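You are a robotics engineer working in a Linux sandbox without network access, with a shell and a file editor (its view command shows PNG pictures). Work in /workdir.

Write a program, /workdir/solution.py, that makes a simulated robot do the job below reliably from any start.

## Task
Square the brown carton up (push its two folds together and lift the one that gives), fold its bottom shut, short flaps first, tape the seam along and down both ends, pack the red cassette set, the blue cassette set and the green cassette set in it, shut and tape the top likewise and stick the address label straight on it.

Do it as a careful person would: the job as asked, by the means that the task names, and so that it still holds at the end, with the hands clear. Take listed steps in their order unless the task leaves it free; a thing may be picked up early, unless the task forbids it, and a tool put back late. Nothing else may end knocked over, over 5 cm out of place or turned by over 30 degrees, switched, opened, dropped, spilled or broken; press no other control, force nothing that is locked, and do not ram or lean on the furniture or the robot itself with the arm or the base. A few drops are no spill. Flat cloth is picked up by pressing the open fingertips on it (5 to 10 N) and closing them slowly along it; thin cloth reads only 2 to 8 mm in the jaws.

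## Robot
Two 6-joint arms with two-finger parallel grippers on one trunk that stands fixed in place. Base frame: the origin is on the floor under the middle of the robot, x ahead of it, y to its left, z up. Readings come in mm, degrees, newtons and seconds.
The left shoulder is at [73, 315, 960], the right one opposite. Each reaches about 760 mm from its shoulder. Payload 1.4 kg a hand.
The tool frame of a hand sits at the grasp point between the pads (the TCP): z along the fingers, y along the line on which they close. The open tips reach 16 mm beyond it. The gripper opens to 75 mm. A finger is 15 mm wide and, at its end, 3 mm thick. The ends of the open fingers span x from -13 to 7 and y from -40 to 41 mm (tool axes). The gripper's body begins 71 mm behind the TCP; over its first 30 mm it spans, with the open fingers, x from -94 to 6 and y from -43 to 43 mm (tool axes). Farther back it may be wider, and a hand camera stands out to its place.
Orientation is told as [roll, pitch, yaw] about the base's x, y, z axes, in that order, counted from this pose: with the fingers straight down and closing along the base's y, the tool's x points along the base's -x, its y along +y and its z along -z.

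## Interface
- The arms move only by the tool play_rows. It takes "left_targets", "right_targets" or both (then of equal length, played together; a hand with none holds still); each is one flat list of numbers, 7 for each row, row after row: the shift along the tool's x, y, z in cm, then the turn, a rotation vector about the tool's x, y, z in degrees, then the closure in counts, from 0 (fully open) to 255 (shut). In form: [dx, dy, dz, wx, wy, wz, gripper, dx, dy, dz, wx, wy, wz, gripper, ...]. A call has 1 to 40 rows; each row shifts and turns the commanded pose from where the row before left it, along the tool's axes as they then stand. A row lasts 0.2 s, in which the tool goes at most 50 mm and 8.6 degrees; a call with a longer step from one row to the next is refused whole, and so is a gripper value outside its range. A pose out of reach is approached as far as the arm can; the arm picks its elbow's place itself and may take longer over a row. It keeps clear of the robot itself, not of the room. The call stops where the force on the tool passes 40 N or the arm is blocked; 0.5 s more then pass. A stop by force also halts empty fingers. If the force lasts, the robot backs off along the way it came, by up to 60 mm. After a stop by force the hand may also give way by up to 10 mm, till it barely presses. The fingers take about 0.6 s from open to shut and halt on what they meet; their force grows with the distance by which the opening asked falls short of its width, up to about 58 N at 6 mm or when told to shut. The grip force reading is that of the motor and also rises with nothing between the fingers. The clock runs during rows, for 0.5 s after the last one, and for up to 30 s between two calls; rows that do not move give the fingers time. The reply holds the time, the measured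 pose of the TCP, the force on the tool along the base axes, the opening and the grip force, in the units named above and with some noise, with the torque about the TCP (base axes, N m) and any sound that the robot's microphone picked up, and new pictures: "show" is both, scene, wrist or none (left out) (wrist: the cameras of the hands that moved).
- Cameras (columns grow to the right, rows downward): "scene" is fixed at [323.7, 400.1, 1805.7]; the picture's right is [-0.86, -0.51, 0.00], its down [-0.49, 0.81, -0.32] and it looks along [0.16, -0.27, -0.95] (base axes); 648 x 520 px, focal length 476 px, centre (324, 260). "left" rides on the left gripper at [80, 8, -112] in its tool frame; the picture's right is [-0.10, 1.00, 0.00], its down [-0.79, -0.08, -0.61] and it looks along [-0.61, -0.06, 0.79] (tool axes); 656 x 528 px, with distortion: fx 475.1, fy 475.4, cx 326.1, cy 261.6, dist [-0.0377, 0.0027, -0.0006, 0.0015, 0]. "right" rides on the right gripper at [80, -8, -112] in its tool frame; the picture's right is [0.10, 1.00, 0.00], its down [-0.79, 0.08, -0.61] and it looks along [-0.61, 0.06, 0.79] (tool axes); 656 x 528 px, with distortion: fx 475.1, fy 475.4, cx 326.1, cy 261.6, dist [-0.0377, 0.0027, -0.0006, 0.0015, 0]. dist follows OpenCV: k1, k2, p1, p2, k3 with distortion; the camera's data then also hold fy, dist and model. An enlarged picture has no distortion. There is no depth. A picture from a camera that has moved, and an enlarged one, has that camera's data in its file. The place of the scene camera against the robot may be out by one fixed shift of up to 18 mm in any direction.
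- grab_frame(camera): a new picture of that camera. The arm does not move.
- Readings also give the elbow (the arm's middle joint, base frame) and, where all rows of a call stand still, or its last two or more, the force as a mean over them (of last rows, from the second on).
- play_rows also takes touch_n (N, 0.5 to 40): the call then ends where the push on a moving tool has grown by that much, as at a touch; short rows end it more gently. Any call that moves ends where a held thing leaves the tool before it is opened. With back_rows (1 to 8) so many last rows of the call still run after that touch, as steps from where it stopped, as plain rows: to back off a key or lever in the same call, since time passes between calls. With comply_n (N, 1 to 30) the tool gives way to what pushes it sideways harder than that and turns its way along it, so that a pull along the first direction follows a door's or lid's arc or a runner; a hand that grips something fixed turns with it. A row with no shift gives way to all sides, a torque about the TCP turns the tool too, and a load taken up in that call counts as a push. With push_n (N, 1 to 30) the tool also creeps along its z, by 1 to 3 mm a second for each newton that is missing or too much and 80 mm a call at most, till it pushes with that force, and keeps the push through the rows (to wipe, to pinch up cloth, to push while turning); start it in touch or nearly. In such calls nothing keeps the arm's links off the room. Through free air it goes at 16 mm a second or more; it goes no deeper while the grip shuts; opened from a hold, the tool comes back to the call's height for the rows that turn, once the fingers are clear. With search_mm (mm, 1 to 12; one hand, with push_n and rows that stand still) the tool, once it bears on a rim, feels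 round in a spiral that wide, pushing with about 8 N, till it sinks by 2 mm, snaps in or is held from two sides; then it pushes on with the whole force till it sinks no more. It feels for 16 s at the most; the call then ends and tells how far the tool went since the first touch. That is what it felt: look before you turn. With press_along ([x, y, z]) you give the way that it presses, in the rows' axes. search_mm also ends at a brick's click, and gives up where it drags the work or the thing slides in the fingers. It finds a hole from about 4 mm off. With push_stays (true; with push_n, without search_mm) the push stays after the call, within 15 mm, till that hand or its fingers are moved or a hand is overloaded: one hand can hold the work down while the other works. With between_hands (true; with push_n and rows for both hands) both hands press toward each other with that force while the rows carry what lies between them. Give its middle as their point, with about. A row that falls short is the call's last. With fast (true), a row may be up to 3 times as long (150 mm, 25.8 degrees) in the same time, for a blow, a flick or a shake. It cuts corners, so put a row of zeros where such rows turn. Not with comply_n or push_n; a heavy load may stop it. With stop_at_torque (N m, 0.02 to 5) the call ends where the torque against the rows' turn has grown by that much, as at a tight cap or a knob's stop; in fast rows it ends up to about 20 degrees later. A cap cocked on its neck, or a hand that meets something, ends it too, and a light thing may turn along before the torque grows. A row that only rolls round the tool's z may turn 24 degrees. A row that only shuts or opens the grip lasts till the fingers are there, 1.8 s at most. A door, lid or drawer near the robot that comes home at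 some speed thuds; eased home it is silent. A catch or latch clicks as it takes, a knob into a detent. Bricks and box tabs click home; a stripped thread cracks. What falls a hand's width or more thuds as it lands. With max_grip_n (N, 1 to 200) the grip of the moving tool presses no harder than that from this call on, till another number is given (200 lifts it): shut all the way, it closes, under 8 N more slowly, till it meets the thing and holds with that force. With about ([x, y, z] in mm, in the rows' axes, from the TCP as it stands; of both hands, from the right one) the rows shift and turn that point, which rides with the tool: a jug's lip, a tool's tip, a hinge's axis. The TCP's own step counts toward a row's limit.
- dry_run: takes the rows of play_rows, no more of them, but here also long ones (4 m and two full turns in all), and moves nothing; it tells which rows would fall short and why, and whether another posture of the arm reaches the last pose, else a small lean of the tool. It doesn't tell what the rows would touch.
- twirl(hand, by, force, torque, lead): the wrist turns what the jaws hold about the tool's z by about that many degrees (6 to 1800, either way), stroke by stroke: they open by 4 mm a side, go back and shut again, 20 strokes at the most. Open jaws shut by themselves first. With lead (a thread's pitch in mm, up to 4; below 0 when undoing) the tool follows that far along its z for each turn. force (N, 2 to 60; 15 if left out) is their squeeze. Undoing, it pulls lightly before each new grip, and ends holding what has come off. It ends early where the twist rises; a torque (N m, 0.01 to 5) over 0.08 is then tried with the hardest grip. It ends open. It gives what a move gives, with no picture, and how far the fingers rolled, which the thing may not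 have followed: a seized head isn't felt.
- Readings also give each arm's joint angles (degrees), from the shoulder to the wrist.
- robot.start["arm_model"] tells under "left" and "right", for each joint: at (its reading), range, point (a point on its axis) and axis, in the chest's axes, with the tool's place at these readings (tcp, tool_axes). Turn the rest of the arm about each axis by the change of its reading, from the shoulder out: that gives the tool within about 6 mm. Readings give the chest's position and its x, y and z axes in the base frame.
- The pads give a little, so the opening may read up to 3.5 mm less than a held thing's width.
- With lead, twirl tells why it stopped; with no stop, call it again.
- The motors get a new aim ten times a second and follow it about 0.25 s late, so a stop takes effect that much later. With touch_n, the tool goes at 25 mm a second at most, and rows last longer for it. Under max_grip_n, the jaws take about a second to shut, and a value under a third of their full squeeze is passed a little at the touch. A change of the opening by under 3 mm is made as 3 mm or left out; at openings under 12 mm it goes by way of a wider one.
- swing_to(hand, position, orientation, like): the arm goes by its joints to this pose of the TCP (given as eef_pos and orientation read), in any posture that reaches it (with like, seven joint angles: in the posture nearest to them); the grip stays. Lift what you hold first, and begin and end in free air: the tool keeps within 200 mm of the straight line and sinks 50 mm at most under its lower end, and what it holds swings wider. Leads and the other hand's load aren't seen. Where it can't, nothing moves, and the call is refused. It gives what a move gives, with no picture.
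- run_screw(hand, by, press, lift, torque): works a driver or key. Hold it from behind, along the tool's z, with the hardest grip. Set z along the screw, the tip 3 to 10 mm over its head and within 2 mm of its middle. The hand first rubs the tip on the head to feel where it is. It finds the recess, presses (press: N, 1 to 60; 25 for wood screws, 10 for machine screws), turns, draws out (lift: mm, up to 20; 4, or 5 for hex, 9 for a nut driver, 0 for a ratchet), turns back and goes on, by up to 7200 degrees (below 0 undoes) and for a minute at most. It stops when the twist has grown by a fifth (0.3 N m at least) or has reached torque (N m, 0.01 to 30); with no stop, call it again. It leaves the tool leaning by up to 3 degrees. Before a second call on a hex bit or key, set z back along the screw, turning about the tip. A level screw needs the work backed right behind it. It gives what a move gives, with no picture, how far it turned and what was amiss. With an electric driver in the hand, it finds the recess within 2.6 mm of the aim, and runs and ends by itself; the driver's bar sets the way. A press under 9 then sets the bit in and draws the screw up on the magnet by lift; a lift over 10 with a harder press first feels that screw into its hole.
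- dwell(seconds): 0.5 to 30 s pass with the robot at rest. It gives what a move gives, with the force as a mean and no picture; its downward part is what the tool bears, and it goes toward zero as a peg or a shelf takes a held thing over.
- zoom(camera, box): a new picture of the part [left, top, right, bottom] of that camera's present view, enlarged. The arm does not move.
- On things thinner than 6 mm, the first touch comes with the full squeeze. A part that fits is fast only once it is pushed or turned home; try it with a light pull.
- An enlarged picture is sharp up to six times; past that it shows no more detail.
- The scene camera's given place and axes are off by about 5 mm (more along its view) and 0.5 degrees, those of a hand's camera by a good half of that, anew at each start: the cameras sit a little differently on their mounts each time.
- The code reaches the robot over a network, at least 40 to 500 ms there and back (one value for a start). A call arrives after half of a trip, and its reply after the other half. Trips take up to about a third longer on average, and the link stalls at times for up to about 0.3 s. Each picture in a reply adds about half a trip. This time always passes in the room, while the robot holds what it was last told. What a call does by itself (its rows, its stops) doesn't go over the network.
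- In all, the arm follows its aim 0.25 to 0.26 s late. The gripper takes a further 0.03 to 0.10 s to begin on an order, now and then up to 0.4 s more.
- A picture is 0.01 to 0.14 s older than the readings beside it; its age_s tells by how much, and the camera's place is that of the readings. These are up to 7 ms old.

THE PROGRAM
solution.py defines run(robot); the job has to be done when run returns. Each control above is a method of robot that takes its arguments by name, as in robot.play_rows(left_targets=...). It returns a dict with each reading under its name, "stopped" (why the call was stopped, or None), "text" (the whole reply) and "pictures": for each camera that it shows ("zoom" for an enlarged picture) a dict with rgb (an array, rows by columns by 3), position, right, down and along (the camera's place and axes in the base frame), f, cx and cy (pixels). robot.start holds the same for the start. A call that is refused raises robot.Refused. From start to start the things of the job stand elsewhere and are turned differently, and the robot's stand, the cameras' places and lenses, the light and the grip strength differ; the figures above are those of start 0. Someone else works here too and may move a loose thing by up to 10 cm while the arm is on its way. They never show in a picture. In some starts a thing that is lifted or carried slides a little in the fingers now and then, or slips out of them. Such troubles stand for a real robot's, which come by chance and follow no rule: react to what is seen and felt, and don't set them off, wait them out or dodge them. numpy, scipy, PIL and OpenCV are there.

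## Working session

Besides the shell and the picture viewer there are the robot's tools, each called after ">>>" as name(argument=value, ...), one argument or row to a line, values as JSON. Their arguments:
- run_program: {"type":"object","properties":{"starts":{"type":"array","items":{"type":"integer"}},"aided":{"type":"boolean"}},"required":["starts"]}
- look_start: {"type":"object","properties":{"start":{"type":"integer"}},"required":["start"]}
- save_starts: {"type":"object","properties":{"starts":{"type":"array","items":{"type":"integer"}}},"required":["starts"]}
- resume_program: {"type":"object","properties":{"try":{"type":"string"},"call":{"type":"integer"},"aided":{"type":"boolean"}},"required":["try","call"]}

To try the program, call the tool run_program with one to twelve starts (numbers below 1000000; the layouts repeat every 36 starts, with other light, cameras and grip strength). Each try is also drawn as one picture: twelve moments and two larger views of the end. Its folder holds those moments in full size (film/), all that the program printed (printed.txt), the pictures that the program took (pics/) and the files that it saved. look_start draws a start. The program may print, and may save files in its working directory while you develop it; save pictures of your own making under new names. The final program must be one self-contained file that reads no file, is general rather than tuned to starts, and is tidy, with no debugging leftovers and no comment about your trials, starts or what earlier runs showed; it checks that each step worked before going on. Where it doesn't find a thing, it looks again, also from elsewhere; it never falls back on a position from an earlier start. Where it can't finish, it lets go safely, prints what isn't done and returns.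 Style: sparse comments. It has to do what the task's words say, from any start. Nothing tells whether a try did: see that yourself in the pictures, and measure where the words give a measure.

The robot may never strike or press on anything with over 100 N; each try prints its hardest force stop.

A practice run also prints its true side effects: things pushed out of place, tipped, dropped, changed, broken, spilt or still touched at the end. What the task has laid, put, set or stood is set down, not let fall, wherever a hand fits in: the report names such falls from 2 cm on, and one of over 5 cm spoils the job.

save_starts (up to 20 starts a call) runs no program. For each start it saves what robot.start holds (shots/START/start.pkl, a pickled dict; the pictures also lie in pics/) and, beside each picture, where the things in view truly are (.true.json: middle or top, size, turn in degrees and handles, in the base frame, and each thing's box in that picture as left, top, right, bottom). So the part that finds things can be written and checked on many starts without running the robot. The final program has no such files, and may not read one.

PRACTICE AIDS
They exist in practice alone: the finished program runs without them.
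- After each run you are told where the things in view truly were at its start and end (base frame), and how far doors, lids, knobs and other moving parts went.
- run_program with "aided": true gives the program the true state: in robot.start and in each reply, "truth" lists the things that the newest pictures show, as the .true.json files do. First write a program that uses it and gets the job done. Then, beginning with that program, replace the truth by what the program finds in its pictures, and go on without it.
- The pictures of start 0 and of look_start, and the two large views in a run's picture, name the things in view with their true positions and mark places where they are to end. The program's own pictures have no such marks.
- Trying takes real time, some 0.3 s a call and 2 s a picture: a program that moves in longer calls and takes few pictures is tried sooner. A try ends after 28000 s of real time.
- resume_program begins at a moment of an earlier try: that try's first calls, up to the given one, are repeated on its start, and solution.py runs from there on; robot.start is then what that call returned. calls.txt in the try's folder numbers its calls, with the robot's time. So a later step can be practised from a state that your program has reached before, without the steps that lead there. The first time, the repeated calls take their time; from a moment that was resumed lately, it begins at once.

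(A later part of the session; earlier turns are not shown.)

```bash
cd /workdir && cat src/flat.py src/erect.py
```

```text
PARTING, LEDGE = np.arange(2, 28, 2.5), 98.0


def flat_point(pose, along, across, height=0.0):
    """A point by its distance from the flat carton's left fold, from the middle of its walls and from the table."""
    local = np.stack(np.broadcast_arrays(np.subtract(along, 100), across, height), -1)
    return vec(*pose[:2], TABLE) + local @ rot(Z, pose[2]).T


def flat_pose(box):
    return vec(*(box.wall((1, -1))[0][:2]), bearing(box.axes[:, 0]))


def lower_tip(R):
    """The end of the lower finger of an open hand."""
    return vec(0, -40.5 * np.sign(R[2, 1]), 16)


def parting_plan(a, pose, blocks):
    """The left hand on the lowest flap's ledge and the right hand raising the right fold a little: score and paths."""
    yaw, angles = pose[2], PARTING
    tips = flat_point(pose, 200 + 135 * cos(angles) + 4.7 * sin(angles), -15, 135 * sin(angles) - 4.7 * cos(angles))
    azimuth, roll = np.array(list(itertools.product((-30, -15, -45, 0), (70, -90))), float).T
    Rs = repeated(hand(yaw + 180 + azimuth, 45, roll), len(angles))
    ends = np.r_[flat_point(pose, 365, -15, (6, 40)), tips[-1:]] - Rs[:, :3] @ TIP
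    score = a.score('right', ends, Rs[:, :3], 0, blocks[1:], blocks[:1], other=False)
    plans = {'right': (np.minimum(score, 10) - np.abs(azimuth + 30) / 20 - (roll < 0), tips - Rs @ TIP, Rs)}
    Rs = repeated(hands([yaw + 90], (50, 46), [90]), len(angles))
    ps = flat_point(pose, LEDGE, np.linspace(-135, -110, len(angles)), 4) - Rs @ lower_tip(Rs[0, 0])
    plans['left'] = np.minimum(a.score('left', ps, Rs, 75, blocks[1:], blocks[:1], other=False), (10, 9)), ps, Rs
    return a.pair(plans, (75, 0))


def pushing_plan(a, pose, shear, blocks):
    """A fingertip against each fold while the right one rises, till the walls are well past square."""
    u, angles = heading(pose[2]), np.r_[np.linspace(min(shear, 50), 60, 13), np.arange(65, 123, 5)]
    late = np.clip((angles - 60) / 30, 0, 1)
    radius = 140 - 15 * late
    tips = {'left': flat_point(pose, np.full(len(angles), -6), 0, 4),
            'right': flat_point(pose, 208 + radius * cos(angles), 0, radius * sin(angles) + np.maximum(14 * late - 10, 6 - radius * sin(angles)))}
    leans = {'left': np.interp(angles, (45, 120), (18, 58)), 'right': np.interp(angles, (75, 120), (0, -25))}
    tilt, roll = np.array(list(itertools.product((0, -10, -20, -30, -40, 10), (90, -90))), float).T[..., None]
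    plans = {}
    for side in SIDES:
        Rs = rot(u, -tilt * np.interp(angles, (10, 100), (0.6, 1))) @ hand(pose[2], leans[side], roll)
        ps = tips[side] - Rs @ TIP
        plans[side] = a.score(side, ps[:, ::4], Rs[:, ::4], 0, blocks[1:], blocks[:1], other=False) - np.abs(tilt[:, 0]) / 10, ps, Rs
    return *a.pair(plans), angles


def flat_block(pose, spare=0.0):
    """The flat carton, with room beyond its left fold for the walls to lean over."""
    return Block(flat_point(pose, 170 - spare / 2, 0, 40), pose[2], (345 + spare, 245, 80))


def opening_tests(b):
    a, fixed = b.a, b.blocks('carton', *ORDER)
    return (lambda pose: min(gap(outline(flat_block(pose, 85)), fixed[1:]) - 5,
                             inside(b.table, flat_point(pose, (0, 115, 340), (-100, -145, -100))).min()) / 2,
            lambda pose: parting_plan(a, pose, fixed)[0], lambda pose: pushing_plan(a, pose, 12, fixed)[0],
            lambda pose: standing_plan(a, lying(*pose, 65), b.standing, fixed)[0])


def opening_place(b):
    """The pose at which the flat carton is best opened and stood up."""
    now, sets = flat_pose(b.box), np.array([outline(b.things[c]) for c in ORDER])
    poses = [now] + [vec(x, y, yaw) for x in range(420, 541, 20) for y in range(-90, 301, 25) for yaw in (-90, -82, -98, -75, -105, -60)]
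    cost = lambda p: (norm(p[:2] - (465, 70)) / 60 + abs(p[2] + 90) / 15 + (p is not now) * (2 + norm(p - now) / 150)
                      + (gap(sets, [flat_block(p, 170)]) < 0).sum() * (0.7 + max(0, p[1] + 520 - b.table[1]) / 30))
    pose, score = first_good(sorted(poses, key=cost), opening_tests(b), 7)
    note('opening', pose, score)
    return pose


def slide_track(b, goal, blocks):
    """Poses along which the flat carton can slide to the goal."""
    now, random = flat_pose(b.box), np.random.default_rng(0)
    goal = vec(*goal[:2], now[2] + wrap(goal[2] - now[2]))
    rim = outline(Block((70, 0, TABLE + 10), 0, (340, 240, 0)), 25)[:, :3]

    def clear(poses):
        points = np.pad(poses[:, None, :2], ((0, 0), (0, 0), (0, 1))) + rim @ np.swapaxes(rot(Z, poses[:, 2]), 1, 2)
        return np.minimum(gap(np.pad(points, ((0, 0), (0, 0), (0, 1))), blocks), inside(b.table, points.mean(1), (100, 150)))

    ends, options = clear(np.array([now, goal])), []
    for attempt in range(300):
        between = now + (goal - now) * random.uniform(0.2, 0.8, 3) + random.normal(0, (40, 70, 8)) if attempt else (now + goal) / 2
        legs = [np.linspace(p, q, int(max(norm(q[:2] - p[:2]) / 12, abs(q[2] - p[2]) / 3)) + 2) for p, q in ((now, between), (between, goal))]
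        track = np.concatenate([legs[0], legs[1][1:]])
        need = np.minimum(22, (ends + 1.5 * np.abs(np.arange(len(track))[:, None] - (0, len(track) - 1))).min(1))
        options.append((len(track) + 5 * max(0, (need - clear(track)).max() - 1), attempt, track))
    return min(options)[2]


def slide(b, track):
    """Presses on the flat carton with both hands and moves it along the track."""
    a, plans, turn, height = b.a, {}, -track[len(track) // 2, 2], WIDTH * sin(b.box.shear)
    for side in SIDES:
        Rs = repeated(hands(range(-90, 91, 30), (8, 25, 42), range(-90, 91, 45)), len(track))
        points = [np.clip(170 * heading(turn - 90 * SIGN[side] + d), (-140, -95, 0), (140, 95, 0)) * f for d in (0, -30, 30) for f in (1, 0.7)]
        tips = np.array([[flat_point(pose, 170 + x, y, 11) for pose in track] for x, y, _ in points])
        ps, Rs = (tips[:, None] - Rs @ TIP).reshape(-1, len(track), 3), np.tile(Rs, (len(points), 1, 1, 1))
        checked = np.linspace(0, len(track) - 1, 4).astype(int)[[0, 0, 1, 2, 3]]
        score = np.minimum(a.score(side, ps[:, checked] + np.outer((20 + height, 0, 0, 0, 0), Z), Rs[:, checked], 0, b.blocks('carton'), other=False), 7)
        on_table = np.repeat(inside(b.table, tips).min(1) > 20, len(ps) // len(points))
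        plans[side] = score - 20 * ~on_table - 4 * Rs[:, 0, 2, 2] + np.repeat(norm(points) / 60, len(ps) // len(points)), ps, Rs
    score, plans = a.pair(plans, count=60)
    note('slide', score, track[0], track[-1])
    a.travel_both({s: (ps[0] + Z * (20 + height), Rs[0]) for s, (ps, Rs) in plans.items()}, (0, 0), b.blocks())
    if b.box_moved():
        return
    paths = {}
    for side, (ps, Rs) in plans.items():
        a.shift(side, -Z * (8 + height), speed=15)
        touch = a.feel(side, -Z, 30)
        drop = Z * (touch - ps[0] - Rs[0] @ TIP)[2] if touch is not None else 0
        paths[side] = [braced(side, p + drop, R, -Z * 8) for p, R in zip(ps, Rs)]
        a.move(side, *paths[side][0], speed=5)
    a.play({s: path + [(path[-1][0] + 7 * unit(path[-1][0] - path[-2][0]), path[-1][1])] for s, path in paths.items()})
    a.play({s: glide(a.aim[s], (ps[-1] + Z * 45, Rs[-1]), 12) for s, (ps, Rs) in plans.items()})
    b.set_box(lying(*track[-1], b.box.shear))


def see_lying(b, *shears):
    """Finds the lying carton again; its walls may stand at any of these angles."""
    pose, others = flat_pose(b.box), b.solids('carton')

    def find(views):
        fitted = lambda guesses: best_fit(lambda k: lying(*k).plates(), guesses, (10, 10, 4, 5), views, 'card', others, 10, least=0.72)
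        found, guesses = fitted([(*pose, shear) for shear in shears]), []
        for shear in shears if found is None else ():
            for x, y, yaw in locate([(plan_of(views, 'card', 10 + 70 * sin(shear), others), (200 + 140 * cos(shear), 240))], count=1):
                yaw = pose[2] + wrap(yaw - pose[2], 180)
                guesses.append((*(vec(x, y, 0) - 70 * cos(shear) * heading(yaw))[:2], yaw, shear))
        return fitted(guesses) if guesses else found

    found = b.search('carton', find, b.box.middle)
    b.set_box(lying(*found[:3], max(found[3], 2)))
    spy(b, 'seen')


def bring_carton(b):
    """Clears the cassette sets away and slides the flat carton to where it can be opened."""
    a, fixed = b.a, b.blocks('carton', *ORDER)
    for _ in range(7):
        glance(b)
        now = flat_pose(b.box)
        off = norm((now - b.opening)[:2]) + 2 * abs(wrap(now[2] - b.opening[2]))
        stays = off < 8 or first_good([now], opening_tests(b), 9)[1] > off / 25 - 0.5
        track = [now] if stays else slide_track(b, b.opening, fixed[1:])
        blocks = [flat_block(track[-1], 85)] + [flat_block(pose) for pose in track] + [Block(b.spot.middle, b.spot.axes, (300, 240, 9))]
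        blocks += [Block(b.standing.middle, yaw, (380, 158, 9)) for yaw in (0, 45, 90, 135)]
        taken = floor_taken(blocks, [parting_plan(a, track[-1], fixed)[1], pushing_plan(a, track[-1], 12, fixed)[1]])
        note('bring', now, b.opening, stays, len(track))
        cleared = clear_away(b, taken, turning_floor(b, b.spot))
        if not stays:
            slide(b, track[np.abs(track[:, 2] - track[0, 2]) <= 62])
        elif not cleared:
            return
        see_lying(b, b.box.shear, 2)
    raise Trouble('the carton does not get to where it can be opened')


def touch_table(a, side, at=TIP):
    """Lowers a fingertip onto the table; returns the height at which it reads there."""
    a.shift(side, -Z * (a.point(side, at)[2] - TABLE - 22), speed=8)
    touch = a.feel(side, -Z, 40, 4, at)
    if touch is None:
        raise Trouble('the table is not where it was seen')
    a.move(side, touch + Z * 7 - a.aim[side][1] @ at, speed=6)
    return touch[2] - TABLE


def find_ledge(a, pose, R):
    """Slides a left fingertip in over the lowest flap, which stands out a little, and sets it down there."""
    at = lower_tip(R)
    level, height = touch_table(a, 'left', at), 5.3
    for attempt in range(5):
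        for across in (-135, -123, -117, -111 + 2 * attempt):
            tip = flat_point(pose, LEDGE, across, level + height)
            a.move('left', tip - R @ at + a.lag('left', at) * (across > -130), speed=5)
            a.settle('left', tip, at, 0.7, Z)
        tip = a.feel('left', -Z, 15, 3, at)
        landing = 0 if tip is None else tip[2] - TABLE - level
        note('ledge', level, height, landing, (a.point('left', at) - flat_point(pose, LEDGE, 0)) @ rot(Z, pose[2]))
        if 1.5 < landing < 5.5:
            return tip
        height += 1.2 * np.sign(3.5 - landing)
        a.shift('left', -R[:, 2] * 16, speed=6)
    return None


def part_layers(b):
    """Flat, the folds take more push than these arms have: holds the lowest flap down and raises the right fold a little."""
    a, pose = b.a, flat_pose(b.box)
    score, plans = parting_plan(a, pose, b.blocks('carton'))
    lean, (ps, Rs), u = plans['left'][1][0], plans['right'], heading(pose[2])
    note('part', score, Rs[0][:, 2], lean[:, 2])
    at = lower_tip(lean)
    a.travel_both({'left': (flat_point(pose, LEDGE, -135, 35) - lean @ at, lean), 'right': (flat_point(pose, 365, -15, 35) - Rs[0] @ TIP, Rs[0])},
                  (75, 0), b.blocks())
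    if b.box_moved():
        return False
    for side in SIDES:
        a.level(side)
    level, tip = touch_table(a, 'right'), find_ledge(a, pose, lean)
    if tip is not None:
        a.move('left', *braced('left', tip + Z * 2 - lean @ at, lean, -Z * 11, at), speed=3)
        low = flat_point(pose, 352, -15, level + 1)
        a.move('right', low - Rs[0] @ TIP, speed=6)
        a.settle('right', low)
        trim = a.lag('right') + Z * level
        path = [braced('right', p + trim, R, -4 * (u * cos(angle) + Z * sin(angle))) for p, R, angle in zip(ps, Rs, PARTING)]
        a.move('right', *path[0], speed=5)
        note('under', level, (a.point('right') - flat_point(pose, 0, 0)) @ rot(Z, pose[2]), (a.point('left', at) - flat_point(pose, LEDGE, 0)) @ rot(Z, pose[2]))
        a.play({'right': path + path[-1:] * 10})
        spy(b, 'lifted')
        a.play({'right': path[:4:-1] + [(ps[5] + trim + u * 25, Rs[0])]})
        a.move('left', tip + Z * 3 - heading(pose[2] + 90) * 4 - lean @ at, lean, speed=4)
        a.shift('left', Z * 4 - heading(pose[2] + 90) * 14, speed=6)
    a.play({s: glide(a.aim[s], (a.aim[s][0] - a.aim[s][1][:, 2] * 50, a.aim[s][1])) for s in SIDES})
    return tip is not None


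def push_folds(b):
    """Pushes the two folds together and lifts the right one as it gives."""
    a, pose = b.a, flat_pose(b.box)
    score, plans, angles = pushing_plan(a, pose, b.box.shear, b.blocks('carton'))
    note('push', score, [Rs[0][:, 2] for _, Rs in plans.values()])
    inward = {s: heading(pose[2]) * -SIGN[s] for s in SIDES}
    a.travel_both({s: (ps[0] - inward[s] * 22 + Z * 30, Rs[0]) for s, (ps, Rs) in plans.items()}, (0, 0), b.blocks())
    if b.box_moved():
        return False
    a.level('left')
    lift = {'left': Z * (touch_table(a, 'left') - 4), 'right': Z * 3}
    a.play({s: glide(a.aim[s], (ps[0] - inward[s] * 15 + lift[s], Rs[0]), 8) for s, (ps, Rs) in plans.items()})
    pushes = np.minimum(11, 3.6 / sin(np.minimum(angles, 90)))
    paths = {s: [braced(s, p + lift[s], R, inward[s] * f - Z * 2 * (s == 'left')) for p, R, f in zip(ps, Rs, pushes)] for s, (ps, Rs) in plans.items()}
    a.play({s: glide(a.aim[s], path[0], 4) for s, path in paths.items()})
    a.play({s: path[:1] * 2 + path + path[-1:] * 10 for s, path in paths.items()})
    spy(b, 'over')
    ps, Rs = plans['right']
    a.play({'right': list(zip(ps, Rs))[:10:-2] + [(ps[10] + Z * 50 - inward['right'] * 20, Rs[10])]})
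    a.shift('left', Z * 30 - inward['left'] * 30)
    return True


def make_room(b):
    see_lying(b, 2)
    bring_carton(b)


def open_carton(b):
    """Opens the flat carton into a tube that lies on its front wall."""
    parted = False
    for _ in range(9):
        bring_carton(b)
        pose, before = flat_pose(b.box), b.box.shear
        if before < 9 and not parted:
            parted = part_layers(b)
            see_lying(b, 6, 14)
            continue
        if push_folds(b):
            b.things['carton'], parted = Block(flat_point(pose, 130, 0, 75), pose[2], (280, 250, 150)), False
            see_lying(b, 60, 45, 25, before)
        else:
            see_lying(b, before)
        if b.box.shear > 48:
            return
    raise Trouble('the carton does not open')
def approach(ps, Rs, backs=(60, 30, 0)):
    """The poses by which the hand comes in along its fingers to the first pose of each path."""
    return ps[:, :1] - np.outer(backs, (1, 1, 1)) * Rs[:, :1, :, 2], repeated(Rs[:, 0], len(backs))


def best_path(plan):
    return [x[np.argmax(plan[0])] for x in plan]


def standing_plan(a, box, spot, blocks):
    """Score, path and hand for pinching the lying carton's upper bottom flap, turning it up and taking it over spot."""
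    flap, t, options = (1, 1), np.linspace(0, 1, 25), []
    pitch, on = np.minimum(90, 144 * t), np.clip(1.5 * t - 0.4, 0, 1)
    middles = box.middle + np.outer(on, spot.middle - box.middle)
    middles[:, 2] = TABLE + 74 * cos(pitch) + 120 * sin(pitch) + np.minimum(25, 100 * t)
    along, lean, roll = np.array(list(itertools.product((-50, -25, 0, 25, 50), range(-50, 51, 10), (90, -90))), float).T
    for side, bend in itertools.product(SIDES, (25, 35)):
        swing = wrap(bearing(spot.axes[:, 0]) - bearing(box.axes[:, 0]) + 90 + 90 * SIGN[side])
        track = [box.but(middle=m, axes=R) for m, R in zip(middles, rot(Z, swing * on) @ rot(box.axes[:, 0], -pitch) @ box.axes)]
        states = [(box, -bend, 20 - FLAP * sin(bend))] + [(c, angle, 0) for c, angle in zip(track, np.minimum(0, pitch - bend))]
        ps = np.stack([c.on_flap(flap, angle, 44, along, off) for c, angle, off in states], 1)
        Rs = np.array([c.flap_axes(flap, angle) for c, angle, _ in states]) @ (rot(X, 180 + lean) @ rot(Z, roll))[:, None]
        score = np.minimum.reduce([a.score(side, ps[:, 1::3], Rs[:, 1::3], 10, blocks, other=False),
                                   a.score(side, *approach(ps, Rs, (60, 45, 30, 15, 0)), 75, blocks + [box.flap(f) for f in FLAPS if f != flap], other=False) + 3,
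                                   a.score(side, *approach(ps[:, ::-1], Rs[:, ::-1], (50, 0)), 40, blocks, other=False) + 3])
        options.append((*best_path((np.minimum(score, 10) - np.abs(along) / 25 - bend / 10 + 2.5, ps, Rs)), side))
    return max(options, key=lambda option: option[0])


def is_lying(box):
    return box.axes[2, 1] > 0.7


def stand_up(b):
    """Stands the tube on its top flaps."""
    a = b.a
    for _ in range(5):
        if not is_lying(b.box):
            return
        if b.box.shear < 45:
            open_carton(b)
        box, tube = b.box, b.standing.but(shear=b.box.shear - 4)
        score, ps, Rs, side = standing_plan(a, box, b.standing, b.blocks('carton'))
        note('stand', score, side, ps[0], Rs[0][:, 2])
        if score < -3:
            bring_carton(b)
            continue
        a.park(OTHER[side], b.blocks())
        a.closure[side] = 0
        a.travel(side, ps[0] - Rs[0][:, 2] * 70, Rs[0], b.blocks())
        if b.box_moved([side]):
            see_lying(b, box.shear)
            continue
        a.play({side: through([a.aim[side], *zip(ps[:2], Rs)], 15)})
        if a.grip(side, 0, max_grip_n=30) < 1:
            a.grip(side, 75)
            a.play({side: through([a.aim[side], (ps[0], Rs[0]), (ps[0] - Rs[0][:, 2] * 70, Rs[0])], 15)})
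            see_lying(b, box.shear)
            continue
        spy(b, 'pinched')
        try:
            a.play({side: through(list(zip(ps, Rs))[1:])})
            spy(b, 'turned')
            a.shift(side, -Z * 6, speed=3)
            a.feel(side, -Z, 30)
        except Slipped:
            pass
        a.grip(side, 40)
        a.shift(side, -a.aim[side][1][:, 2] * 60)
        b.set_box(tube)
        if not b.see_box((12, 6, 7, 6), [box, lying(*flat_pose(box), 30)]).axes[2, 2] > 0.7:
            see_lying(b, b.box.shear)
    raise Trouble('the carton does not get stood up')


def toward(box, goal, shares=(1, 2 / 3, 1 / 3)):
    """The carton as it is, at shares of its way to the goal."""
    w = rotvec(box.axes.T @ goal.axes)
    return [box.but(middle=box.middle + (goal.middle - box.middle) * t, axes=box.axes @ from_rotvec(w * t)) for t in shares]


def tube_track(box, via, far, goal):
    """The tube's states as it goes to via, is sheared to far and back to square there, and goes on to the goal."""
    leg = lambda c, end: [c.but(middle=p, axes=R) for p, R in glide((c.middle, c.axes), (end.middle, end.axes), 15, 4)]
    track = [box] + leg(box, via)
    if far:
        track += [track[-1].but(shear=angle) for angle in (*np.linspace(box.shear, far, 13)[1:], *[far] * 12, *np.linspace(far, 90, 11))]
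    return track + leg(track[-1], goal)


def flap_paths(a, side, flap, track, blocks):
    """Scores and paths for a hand that comes down on a long flap of the standing tube and takes it along the track."""
    along, lean, roll = np.array(list(itertools.product((-70, -45, -20, 0, 20, 45, 70), range(-70, 71, 10), (90, -90))), float).T
    states = [(track[0], track[0].folds[FLAPS.index(flap)], radius) for radius in (96, 46)] + [(c, 0, 46) for c in track[1:]] + [(track[-1], 0, 96)]
    ps = np.stack([c.on_flap(flap, angle, radius, along) for c, angle, radius in states], 1)
    Rs = np.array([c.flap_axes(flap, angle) for c, angle, _ in states]) @ (rot(X, 180 + lean) @ rot(Z, roll))[:, None]
    checked = np.linspace(2, len(states) - 1, 8).astype(int)
    score = np.minimum(a.score(side, ps[:, :2], Rs[:, :2], 40, blocks + [track[0].flap(f) for f in SHORT], [track[0].flap(flap)], False), 11)
    best = np.argsort(np.abs(along) / 50 - np.minimum(score, inverse(side, ps, Rs)[1].min(1)))[:48]
    score = np.minimum(score[best], a.score(side, ps[best][:, checked], Rs[best][:, checked], 10, blocks, other=False))
    return score - np.abs(along[best]) / 50, ps[best], Rs[best]


def squaring_plan(a, track, blocks):
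    return a.pair({s: flap_paths(a, s, flap, track, blocks) for s, flap in zip(SIDES, LONG)}, (36, 36), 24)


def dragging_plan(a, track, blocks):
    options = [(best_path(flap_paths(a, s, flap, track, blocks)), s) for s in SIDES for flap in LONG]
    (score, ps, Rs), side = max(options, key=lambda option: option[0][0])
    return score, {side: (ps, Rs)}


def standing_place(b):
    """Where the tube is best stood up, so that both hands get at its flaps while it is still slanted."""
    blocks, spot = b.blocks('carton', *ORDER), place_of(b.spot)
    places = sorted(itertools.product(range(410, 491, 20), range(-90, 61, 25), range(-40, -4, 10)),
                    key=lambda p: norm((p - 0.75 * vec(425, -40, -17) - 0.25 * spot) * (1, 0.7, 2)))

    def room(box):
        rim = outline(Block((*box.middle[:2], TABLE + 30), box.axes, box.body().size))
        return min(inside(b.table, box.middle) / 3 - 22, gap(rim, blocks[1:]) - 25)

    place, score = first_good((Carton((x, y, TABLE + 119), yaw, 50) for x, y, yaw in places),
                              (room, lambda box: squaring_plan(b.a, tube_track(box, box, 140, box), blocks)[0]), 7)
    note('standing', score, place_of(place))
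    return place


def square(b):
    """Works the standing tube's creases until it stays square, and takes it to the work spot."""
    a, over = b.a, {1: 140.0, -1: 46.0}
    for _ in range(7):
        box, blocks = b.box, b.blocks('carton')
        way = 1 if box.shear < 90 else -1
        off = abs(box.shear - 90) > 4.5 and box.under.max() < 45
        if not off and at_spot(box, b.spot):
            return
        far, home = over[way] if off else None, b.standing if off else b.spot
        tracks = [tube_track(box, box, far, goal) for goal in toward(box, b.spot, (1, 0.5, 0) if off else (1, 0.7, 0.4))]
        track, score = first_good(tracks + [tube_track(box, home, far, home)], [lambda track: squaring_plan(a, track, blocks)[0]], 3)
        plan = squaring_plan
        if score < 0:
            tracks, plan, off = [tube_track(box, goal, None, goal) for goal in toward(box, home)], dragging_plan, False
            track = first_good(tracks, [lambda track: plan(a, track, blocks)[0]], 3)[0]
        score, plans = plan(a, track, blocks)
        note('square', score, box.shear, over[way], list(plans), place_of(track[-1]))
        a.travel_both({s: parked(s) for s in SIDES} | {s: (ps[0], Rs[0]) for s, (ps, Rs) in plans.items()}, (38, 38), parts(b))
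        if b.box_moved(plans):
            b.see_box((12, 6, 3, 4))
            continue
        a.play({s: glide(a.aim[s], (ps[1], Rs[1]), 15) + [(ps[1], Rs[1], 255)] for s, (ps, Rs) in plans.items()}, max_grip_n=30)
        spy(b, 'pinched')
        a.play({s: list(zip(ps, Rs))[1:-1] for s, (ps, Rs) in plans.items()})
        spy(b, 'sheared')
        a.play({s: [(ps[-2], Rs[-2], counts(36))] + glide(a.aim[s], (ps[-1], Rs[-1]), 15) for s, (ps, Rs) in plans.items()})
        b.set_box(track[-1])
        over[way] += off * np.clip(90 - b.see_box((6, 4, 6, 4)).shear, -10, 10)
    if abs(b.box.shear - 90) > 8:
        raise Trouble('the carton does not stay square')


def at_spot(box, spot):
    return norm((box.middle - spot.middle)[:2]) < 14 and box.axes[:, 0] @ spot.axes[:, 0] > cos(6)
```

```bash
cd /workdir && cat src/shut.py src/tape.py
```

```text
CREASE = 160.0, 390.0
FAR, NEAR, FIRST, SECOND = FLAPS
FAR_FINGER = vec(0, -39, 16)


def poke(box, flap, angles, radius, along):
    """Where a fingertip bears on a flap at these angles, and the force that it takes."""
    angles = np.asarray(angles, float)
    push = -box.flap_axes(flap, angles)[..., 0] * (CREASE[flap[0]] / radius * np.clip(angles / 15, 0, 1))[:, None]
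    return box.on_flap(flap, angles, radius, along, 4), push


def tip_path(side, tips, forces, Rs, at=TIP):
    return [braced(side, t - R @ at, R, f, at) for t, f, R in zip(tips, forces, np.broadcast_to(Rs, (len(tips), 3, 3)))]


def tip_plan(a, side, tips, Rs, blocks, touched, width=0, at=TIP, other=False):
    Rs = repeated(Rs, len(tips)) if Rs.ndim == 3 else Rs
    ps = tips - Rs @ at
    return a.score(side, ps, Rs, width, blocks, touched, other), ps, Rs


def carton_parts(box):
    return [box.body(False)] + [box.flap(f) for f in FLAPS]


def parts(b):
    """The things on the table, with the carton as its body and its four flaps."""
    return b.blocks('carton') + carton_parts(b.box)


def pinch(b, side, p, R):
    b.a.closure[side] = counts(36)
    b.a.reach(side, p - R[:, 2] * 60, R, parts(b))
    b.a.move(side, p, R, speed=15)
    b.a.grip(side, 0, max_grip_n=30)


def unpinch(a, side, p, R):
    a.move(side, p, R, speed=8)
    a.grip(side, 22)
    a.shift(side, -R[:, 2] * 60, speed=15)


def bearing_down(side, ps, Rs):
    return [braced(side, p, R, -Z * 2, np.zeros(3)) for p, R in zip(ps, Rs)]


def straddle_plan(a, box, blocks):
    """The open left hand leads the near short flap down; the open right hand follows on the far one and spans both."""
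    length, across = box.axes.T[:2]
    lead = vec(-12, 0, 8, 15, 22, 30, 38, 45, 52, 60, 70, 80, 90, 100, 100, 100, 100)
    trail = vec(-12, 0, 9, 18, 27, 35, 42, 47, 51, 55, 58, 60, 62, 65, 76, 87, 97)
    ways = {'left': (*poke(box, NEAR, lead, np.interp(lead, (0, 60), (58, 42)), 0), frame(length * sin(54) - Z * cos(54), across), TIP),
            'right': (*poke(box, FAR, trail, 62.5, -25), rot(length, np.interp(trail, (0, 97), (35, 17))) @ frame(-Z, -length), FAR_FINGER)}
    around = blocks + [box.flap(f) for f in LONG]
    score = min(tip_plan(a, s, tips, np.broadcast_to(Rs, (1, len(tips), 3, 3)), around, [], 75, at)[0][0] for s, (tips, _, Rs, at) in ways.items())
    return score, {s: tip_path(s, *way) for s, way in ways.items()}


def first_plan(a, box, blocks):
    """The best way for the left hand to pinch the first long flap and fold it: score, positions, axes and the flap's angles."""
    box = box.but(folds=(95, 95, *box.folds[2:]))
    along, radius, lean, last = np.array(list(itertools.product((75, 82, 88), (42, 50, 56), (65, 72, 80), (76, 70))), float).T[..., None]
    angles = min(box.folds[2], 40) + (last - min(box.folds[2], 40)) * np.linspace(0, 1, 13)
    ps, Rs = box.on_flap(FIRST, angles, radius, along), box.flap_axes(FIRST, angles) @ rot(X, 180 - lean) @ rot(Z, -90)
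    near = [box.body(False)] + [box.flap(f) for f in FLAPS if f != FIRST]
    score = np.minimum(a.score('left', ps[:, ::3], Rs[:, ::3], 6, blocks, near, False), a.score('left', *approach(ps, Rs), 36, blocks + near, other=False))
    return best_path((np.minimum(score, 7) - (76 - last[:, 0]) / 3, ps, Rs, angles))


def fold_short(b):
    """Pushes both short flaps flat; the right hand stays on them."""
    a, box = b.a, b.box
    length = box.axes[:, 0]
    score, paths = straddle_plan(a, box, b.blocks('carton'))
    note('straddle', score, paths['left'][0][1].T @ box.axes)
    a.travel_both({s: (path[0][0] - path[0][1][:, 2] * 50, path[0][1]) for s, path in paths.items()}, (75, 75), parts(b))
    if b.box_moved():
        return False
    a.play({s: glide(a.aim[s], path[0], 15) for s, path in paths.items()})
    a.work(paths)
    for _ in range(4):
        off = (a.point('right') - box.middle) @ length + 1
        note('right', (a.point('right') - box.middle) @ box.axes, 'left', (a.point('left') - box.middle) @ box.axes)
        if abs(off) < 2:
            break
        a.shift('right', -length * off, speed=4)
    spy(b, 'straddled')
    a.shift('left', Z * 15 - length * 15, speed=8)
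    a.shift('left', Z * 10 - length * 50)
    b.set_box(box.but(folds=(97, 97, *box.folds[2:])))
    return True


def fold_long(b, straddled):
    """The left hand folds one long flap over the short ones and holds it while the right hand folds the other."""
    a, box, blocks = b.a, b.box, b.blocks('carton')
    across = box.axes[:, 1]
    score, ps, Rs, bends = first_plan(a, box, blocks)
    note('first', score, (ps[0] - box.middle) @ box.axes, Rs[0].T @ box.axes)
    pinch(b, 'left', ps[0], Rs[0])
    path, (low, high) = bearing_down('left', ps, Rs), np.searchsorted(bends, (42, 66))
    a.play({'left': path[:low + 2]})
    if straddled:
        a.shift('right', Z * 25 - across * 3, speed=8)
        a.shift('right', Z * 64 - across * 27)
    a.work({'left': path[low + 2:] + path[-1:] * 35 + path[high:][::-1]})
    spy(b, 'first')
    b.set_box(box.but(folds=(90, 90, bends[high], box.folds[3])))
    angles = vec(-18, -8, 0, 7, 15, 22, 27, 32, 36, 41, 46, 52, 60, 69, 78, 86) + min(0, box.folds[3]) * np.linspace(1, 0, 16)
    tips, forces = poke(box, SECOND, angles, 60, -62)
    leans = hands(bearing(across) + vec(0, 15, 30), (30, 42), (0,))
    score, _, axes = best_path(tip_plan(a, 'right', tips, leans, blocks, [box.flap(SECOND, angles), box.body(False)]))
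    note('second', score, axes[0].T @ box.axes)
    pushing = tip_path('right', tips, forces, axes)
    a.closure['right'] = 255
    a.travel('right', *pushing[0], parts(b))
    yielding_at = np.interp(angles, (31, 51), (high, low)).round().astype(int)
    holding_back = [braced('left', ps[i], Rs[i], -Z * 2 - f * (0.85, 0.85, 0), np.zeros(3)) for i, f in zip(yielding_at, forces)]
    a.work({'right': pushing + pushing[-1:] * 15, 'left': holding_back})
    spy(b, 'second')
    a.play({'right': list(zip(tips - axes @ TIP, axes))[:3:-1], 'left': holding_back[:-4:-1] + path[low:low + 1]})
    unpinch(a, 'left', ps[max(low - 1, 0)], Rs[max(low - 1, 0)])
    a.shift('right', Z * 40 - across * 20)


def see_flaps(b):
    b.see_box((10, 5, 1 + 3 * (b.box.under.max() < 45), 12), [b.box.but(folds=f) for f in ((85, 85, 39, 44), (85, 85, 30, 0), (55, 55, 10, 10))])


def shut(b):
    """Folds the upper end's flaps in, the short ones first, till the long ones stay leaning over them."""
    for _ in range(6):
        if b.box.folds[2:].min() > 28:
            return
        trapped = b.box.folds[2:].max() > 25
        if not trapped:
            square(b)
        elif first_plan(b.a, b.box, b.blocks('carton'))[0] < 0:
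            bring_box(b, b.spot)
        if trapped or fold_short(b):
            fold_long(b, not trapped)
            b.set_box(b.box.but(folds=(85, 85, 39, 44)))
        see_flaps(b)
    raise Trouble('the flaps do not stay folded')
ROLLER = vec(141, -51.5, 0)
GUN_BALLS = np.array([(0, 0, z, 13) for z in (-16, 0, 16)] + [(x, 31.5, 0, 15) for x in (-175, -225, -255, -282)]
                     + [(-106 + 28 * cos(t), 60 + 28 * sin(t), 0, 30) for t in range(0, 360, 45)]
                     + [(-25, 20, 0, 28), (-50, 30, 0, 28), (-145, 70, -20, 12)])
# The tool's pose in the gun's frame, which has its origin in the roller, x toward the nose and y toward the roll.
GUN_GRIP = vec(-178, 31.5, 0), frame(vec(sin(18), 0, -cos(18)), -Y)
GUN_WEIGHT, GUN_MIDDLE = 4.5, vec(-120, 38, -3)
# The roller's way: along the carton, over its top, the handle's tilt, and the push along the carton and up.
DOWN_FAR = [(135, 35, 80, 0, 0), (130, -50, 80, 0, 0)]
UP_FAR = [(116, -50, 80, -5, 0), (116, -36, 80, -5, 1.3), (116, -20, 80, -5, 1.3), (116, -4, 80, -5, 1.3)]
OVER_FAR = [(120, -2, 80, 0, 0), (118, 19, 78, 0, 0), (98, 19, 75, 0, 0), (98, 12, 75, 0, -6), (72, 12, 72, -1.5, -6)]
ALONG = [(x, 12, tilt, -1.5, -6) for x, tilt in ((50, 62), (20, 55), (-10, 50), (-40, 45), (-70, 38), (-97, 35))]
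OVER_NEAR = [(-104, 16, 35, 0, 0), (-128, 15, 35, 0, 0), (-128, -17, 32, 0, 0)]
DOWN_NEAR = [(-116, -17, 32, 5, 0), (-116, -32, 32, 5, -1.3), (-116, -46, 32, 5, -1.3)]
CUT = [(-122, -46, 32, 0, 0), (-124, -46, 50, 0, 0), (-140, -25, 50, 0, 0), (-140, 90, 55, 0, 0)]


def gun_pose(box, along, height, tilt):
    """The gun upright over the seam with its handle raised by tilt."""
    length = box.axes[:, 0]
    return box.at(along, 0, DEPTH / 2 + 1.5 + height), np.column_stack([length, Z, np.cross(length, Z)]) @ rot(Z, -tilt)


def gun_load():
    return np.column_stack([(GUN_BALLS[:, :3] - GUN_GRIP[0]) @ GUN_GRIP[1], GUN_BALLS[:, 3]])


def gun_way(box, way):
    return map(np.array, zip(*(holding(gun_pose(box, *k[:3]), GUN_GRIP) for k in way)))


def taping_plan(a, box, blocks):
    ps, Rs = gun_way(box, DOWN_FAR + OVER_FAR[3:] + ALONG[1::2] + OVER_NEAR[2:] + DOWN_NEAR[2:] + CUT[1:])
    return a.score('right', ps[None], Rs[None], 22, blocks, [box.body(False)], False, gun_load())


def gun_on_table(b):
    return vec(*b.gun[:2], TABLE + 29) + rot(Z, b.gun[2]) @ ROLLER, rot(Z, b.gun[2])


def gun_again(b, views):
    """Where the gun lies now, first sought where it lay."""
    others = b.solids('gun')
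    pose = best_fit(lambda k: gun_parts(*k)[:1], [b.gun], (4, 4, 2), views, 'red', [*others, gun_parts(*b.gun)[1]], 4, least=0.6)
    return find_gun(views, others) if pose is None else pose


def gun_reach(b, blocks):
    """The hand's pose at the lying gun. Far out the fingers lean, and the gun rolls into line with them as it rises.

    Also returns how far the handle has to rise for that, and a score."""
    (p, R), leans = holding(gun_on_table(b), GUN_GRIP), np.arange(0, 37, 4)
    ps, Rs = p + np.outer(sin(leans), Z * 6), rot(heading(b.gun[2]), leans) @ R
    around = b.blocks('gun', 'carton', *ORDER) + blocks
    score = np.minimum(b.a.score('right', ps[:, None] + np.outer((0, 75), Z), repeated(Rs, 2), 52, around, other=False), 8) - leans / 8
    best = np.argmax(score)
    return ps[best], Rs[best], 38 * sin(leans[best]), score[best]


def gun_hindrance(b, box):
    return gun_reach(b, [])[3] - gun_reach(b, [box.body()])[3]


def take_gun(b):
    """Lifts the gun by its handle."""
    a = b.a
    for _ in range(5):
        old, (p, R, *_) = b.gun, gun_reach(b, carton_parts(b.box))
        a.closure['right'] = counts(52)
        a.reach('right', p + Z * 75, R, parts(b))
        pose = gun_again(b, [b.e.hand('right'), b.e.scene(p, 450)])
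        note('gun', old, pose)
        b.set_gun(b.search('tape gun', lambda views: gun_again(b, views), p, ['right']) if pose is None else pose)
        if pose is None or norm(b.gun - old) > 12:
            continue
        p, R, rise, score = gun_reach(b, carton_parts(b.box))
        note('gun reach', rise, score)
        a.move('right', p + Z * 45, R)
        a.move('right', p, speed=12)
        a.settle('right', p, np.zeros(3), 1.5)
        if 17 < a.grip('right', 0, max_grip_n=12) < 27 + rise:
            a.play({'right': [(p + Z * rise * share, R) for share in (0.3, 0.6, 1, 1)]}, max_grip_n=200)
            a.hold('right', gun_load(), GUN_WEIGHT, (GUN_MIDDLE - GUN_GRIP[0]) @ GUN_GRIP[1])
            del b.things['gun'], b.things['gun handle']
            b.gun_home = b.gun if b.gun_home is None else b.gun_home
            a.play({'right': glide(a.aim['right'], (p + Z * 35, R), 8) + glide((p + Z * 35, R), (p + Z * 70, R), 15)})
            note('gun lifted', a.opening('right'))
            return
        a.grip('right', 52)
        a.move('right', p + Z * 75, R)
    raise Trouble('the tape gun could not be gripped')


def put_gun_back(b):
    b.gun = b.gun_home
    a, (p, R, rise, _) = b.a, gun_reach(b, carton_parts(b.box))
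    a.reach('right', p + Z * 60, R, parts(b))
    a.move('right', p + Z * (rise + 8), speed=12)
    a.shift('right', -Z * 6, speed=3)
    a.hold('right', None)
    a.play({'right': [(p + Z * (rise - 1), R)] * 2 + [(p + Z * rise * share, R, counts(52 - 30 * share)) for share in np.linspace(0.9, 0, 8)]})
    a.shift('right', Z * 80)
    b.set_gun(b.gun)
    b.gun_home = None


class Roller:
    """Leads the gun's roller over the carton; slip is where it truly is less where it reads, in the carton's axes."""

    def __init__(self, b):
        self.b, self.slip, self.at = b, np.zeros(3), -GUN_GRIP[0] @ GUN_GRIP[1]

    def pose(self, along, height, tilt, push, lift):
        box = self.b.box
        p, R = holding(gun_pose(box, along, height, tilt), GUN_GRIP)
        return braced('right', p - box.axes @ self.slip, R, box.axes[:, 0] * push + Z * lift, self.at)

    def miss(self, along, height, *_):
        """What the roller lacks of that place, in the carton's axes."""
        box = self.b.box
        return (gun_pose(box, along, height, 0)[0] - self.b.a.point('right', self.at)) @ box.axes - self.slip

    def follow(self, way):
        """Returns how many lengths of tape were heard to come off the roll."""
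        a, stops = self.b.a, [self.b.a.aim['right']] + [self.pose(*k) for k in way]
        if a.play({'right': through(stops, 8, 4, self.at)}):
            raise Blocked('the tape gun is held up')
        gspy(self.b, GUN_GRIP, way[-1]); note('      slip', self.slip, 'miss', self.miss(*way[-1]), a.heard)
        return a.heard.count('rip')

    def press(self, place, axis):
        """Presses on a face, which shows where the roller is along that axis."""
        rips = self.follow([place])
        self.slip[axis] += np.clip(self.miss(*place)[axis], -14, 14)
        return rips + self.follow([place])

    def line_up(self, place):
        """Lines the roller up with the seam, by the camera of the hand that holds the flaps."""
        b, sides = self.b, np.arange(-60, 60.1, 0.5)
        view, box = b.e.hand('left'), b.box
        turns, spans = np.arange(-8, 8.1, 0.5), np.arange(-20, 96, 2.0)
        lines = box.at(0, 0, DEPTH / 2 + 1.5) + (rot(Z, turns) @ box.axes[:, 0])[:, None] * spans[:, None]
        strips = lines[:, None] + np.outer(sides, box.axes[:, 1])[:, None]
        light, free = (vec(*(view.sample(image, strip) for strip in strips)) for image in (view.tones()[..., 1], view.free))
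        dips = ((ndimage.median_filter(light, (1, 31, 1)) - light) * ndimage.minimum_filter1d(free, 15, 1)).mean(-1)
        turn, side = np.unravel_index(np.argmax(ndimage.uniform_filter1d(dips, 5)), dips.shape)
        note('seam', turns[turn], sides[side], dips.max())
        if dips.max() > 0.12:
            b.set_box(box.but(middle=box.at(0, sides[side], 0), axes=rot(Z, turns[turn]) @ box.axes))
        box, roller = b.box, b.a.point('right', self.at)
        lines = (roller - box.axes[:, 0] * 12 + np.outer(np.arange(-4, 16), Z))[:, None] + np.outer(sides, box.axes[:, 1])
        tape = view.sample(view.mask('tape'), lines).mean(0)
        match = np.convolve(tape, np.r_[[-1] * 16, [1] * 100, [-1] * 16] / 100, 'same')
        note('roller', sides[np.argmax(match)], match.max())
        if match.max() > 0.4:
            self.slip[1] = sides[np.argmax(match)]

    def tape_wall(self, clear, way):
        """Rolls over a wall; if no tape comes, again a little to either side."""
        for side in (0, 7, -14):
            self.slip[1] += side
            self.follow(clear)
            if self.press(way[0], 0) + self.follow(way[1:]):
                return True
            self.follow([(clear[-1][0], *way[-1][1:3], 0, 0)])
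            clear = clear[-1:]
        self.slip[1] += 7
        return False


def hold_shut(b):
    """Presses both long flaps down with the open left hand; returns whether they lie flat."""
    a, box = b.a, b.box
    length, across = box.axes.T[:2]
    side = 0.5 * FLAP * (sin(box.folds[3]) - sin(box.folds[2]))
    heights, widths = vec(135, 105, 90, 75, 64, 56, 51, 50), vec(75, 75, 75, 70, 62, 54, 48, 48)
    tips = np.array([box.at(-20, side * share, h) for share, h in zip(np.clip((heights - 60) / 45, 0, 1), heights)])
    leans = np.array([frame(length * sin(t) - Z * cos(t), across) for t in (40, 45, 35)])
    scores, ps, Rs = tip_plan(a, 'left', tips, leans, b.blocks('carton'), [box.body(False)], 75, other=True)
    score, _, axes = best_path((np.minimum(scores, (8, 7, 3)), ps, Rs))
    note('hold', score, axes[0].T @ box.axes)
    path = tip_path('left', tips, np.outer((0, 0, 3, 7, 10, 11, 12, 12), -Z), axes)
    a.closure['left'] = 0
    a.travel('left', *path[0], parts(b))
    if b.box_moved(['left']):
        return False
    a.play({'left': [(*pose, counts(width)) for pose, width in zip(path, widths) for _ in range(2)]})
    spy(b, 'held')
    note('tips', (a.point('left') - box.middle) @ box.axes)
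    b.set_box(box.but(folds=(90, 90, 90, 90)))
    return a.point('left')[2] < box.middle[2] + DEPTH / 2 + 12


def pressing_plan(a, box, blocks):
    """The shut left hand bears on the top beside the seam, clear of the gun's way."""
    way = OVER_FAR[-1:] + ALONG[::2] + ALONG[-1:] + DOWN_NEAR[-1:] + CUT[1::2]
    right = arm_balls('right', inverse('right', *gun_way(box, way))[0], 22, gun_load())
    leans = hands(bearing(-box.axes[:, 1]) + vec(0, 15, 30, 45, 60), (25, 40, 55), range(-180, 1, 45))
    options = []
    for along in (-20, 20):
        score, ps, Rs = tip_plan(a, 'left', np.array([box.at(along, 57, h) for h in (95, 50)]), leans, blocks, [box.body(False)])
        apart = gap_between(arm_balls('left', inverse('left', ps[:, 1:], Rs[:, 1:])[0], 0), right).min(-1)
        options.append(best_path((np.minimum(np.minimum(score, apart / 2 - 2), 9) - 2 * Rs[:, 0, 2, 2] - 1, ps, Rs)))
    return max(options, key=lambda option: option[0])


def press_top(b):
    a = b.a
    score, ps, Rs = pressing_plan(a, b.box, b.blocks('carton'))
    note('press', score, (ps[1] - b.box.middle) @ b.box.axes, Rs[0].T @ b.box.axes)
    a.closure['left'] = 255
    a.travel('left', ps[0], Rs[0], b.blocks())
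    a.move('left', ps[1] + Z * 8, speed=12)
    a.move('left', *braced('left', ps[1], Rs[1], -Z * 13), speed=4)


def lay_strip(b):
    """Lays one strip up the far wall, along the seam and down the near wall; returns whether all of it was heard."""
    a, roller = b.a, Roller(b)
    a.reach('right', *roller.pose(*DOWN_FAR[0]), parts(b))
    a.level('right')
    if not hold_shut(b):
        return False
    roller.line_up(DOWN_FAR[0])
    if not roller.tape_wall(DOWN_FAR, UP_FAR):
        roller.follow(DOWN_FAR[::-1])
        return False
    roller.follow(OVER_FAR[:3])
    rips = roller.press(OVER_FAR[3], 2) + roller.follow(OVER_FAR[4:])
    lift_off(a, 'left', b.box)
    press_top(b)
    spy(b, 'pressed')
    rips += roller.follow(ALONG[:-1])
    roller.slip[2] += np.clip(roller.miss(*ALONG[-2])[2], -10, 10)
    edge = ALONG[-1][0] + roller.miss(*ALONG[-2])[0]
    rips += roller.follow([(edge, *ALONG[-1][1:])])
    roller.slip[0] -= 9
    whole = roller.tape_wall(OVER_NEAR, DOWN_NEAR)
    roller.follow(CUT)
    return whole and rips >= 6


def lift_off(a, side, box):
    """Takes a hand that presses on the carton's top off it."""
    p, R = a.pose(side)
    if p[2] < box.middle[2] + DEPTH / 2 + 45:
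        a.move(side, p + Z * 10, R, speed=5)
        a.shift(side, Z * 15 - R[:, 2] * 55)


def tape_contrast(view, points, across):
    """How far the colour at the points differs from that beside the strip; nan if they are hidden."""
    rows = points[:, None] + np.outer((-52, -44, -36, -10, 0, 10, 36, 44, 52), across)
    step = vec(-0.5, 1, -0.5) @ view.sample(view.tones(), rows).reshape(-1, 3, 3, 3).mean((0, 2))
    return norm(step - step.mean()) if view.sample(view.free, rows).min() > 0.9 else np.nan


def strip_lies(b):
    """Whether no bare card is seen along the seam or where the strip should end."""
    box = b.box
    length, across = box.axes.T[:2]
    end = box.at(-LENGTH / 2 - 3.5, 0, DEPTH / 2) - np.outer((12, 20, 28), Z)
    hand_view, scene = b.e.look('left', end[1], b.blocks(), bearing(length), 40, 330), b.e.scene(box.middle)
    tops = [box.at(along, 0, DEPTH / 2 + 1.5) + np.outer((-12, 0, 12), length) for along in (-70, 0, 70)]
    seen = [np.fmax(*(tape_contrast(view, points, across) for view in (hand_view, scene))) for points in tops]
    if unit(end[1] - hand_view.p) @ length > 0.5:
        seen.append(tape_contrast(hand_view, end, across))
    note('contrast', np.multiply(seen, 100))
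    return FAKE or not np.any(np.less(seen, 0.05))


def tape(b):
    """Tapes the upper end's seam and puts the gun back."""
    a, blocks = b.a, b.blocks('carton', 'gun')
    for _ in range(4):
        whole = False
        if min(taping_plan(a, b.box, blocks)[0], pressing_plan(a, b.box, blocks)[0], 10 - gun_hindrance(b, b.box)) < 3:
            bring_box(b, b.spot)
        try:
            take_gun(b)
            try:
                whole = lay_strip(b)
            except Blocked:
                a.shift('right', Z * 110)
            note('strip', whole)
            lift_off(a, 'left', b.box)
            a.park('left', b.blocks())
            put_gun_back(b)
        except Slipped:
            a.hold('right', None)
            a.shift('right', Z * 60)
            lift_off(a, 'left', b.box)
            b.set_gun(b.search('tape gun', lambda views: gun_again(b, views), gun_on_table(b)[0]))
        if whole:
            b.see_box((8, 5, 1, 10))
            if strip_lies(b):
                return
        b.see_box((8, 5, 1, 10), [b.box.but(folds=(85, 85, 45, 45))])
    raise Trouble('the seam does not get taped')
```

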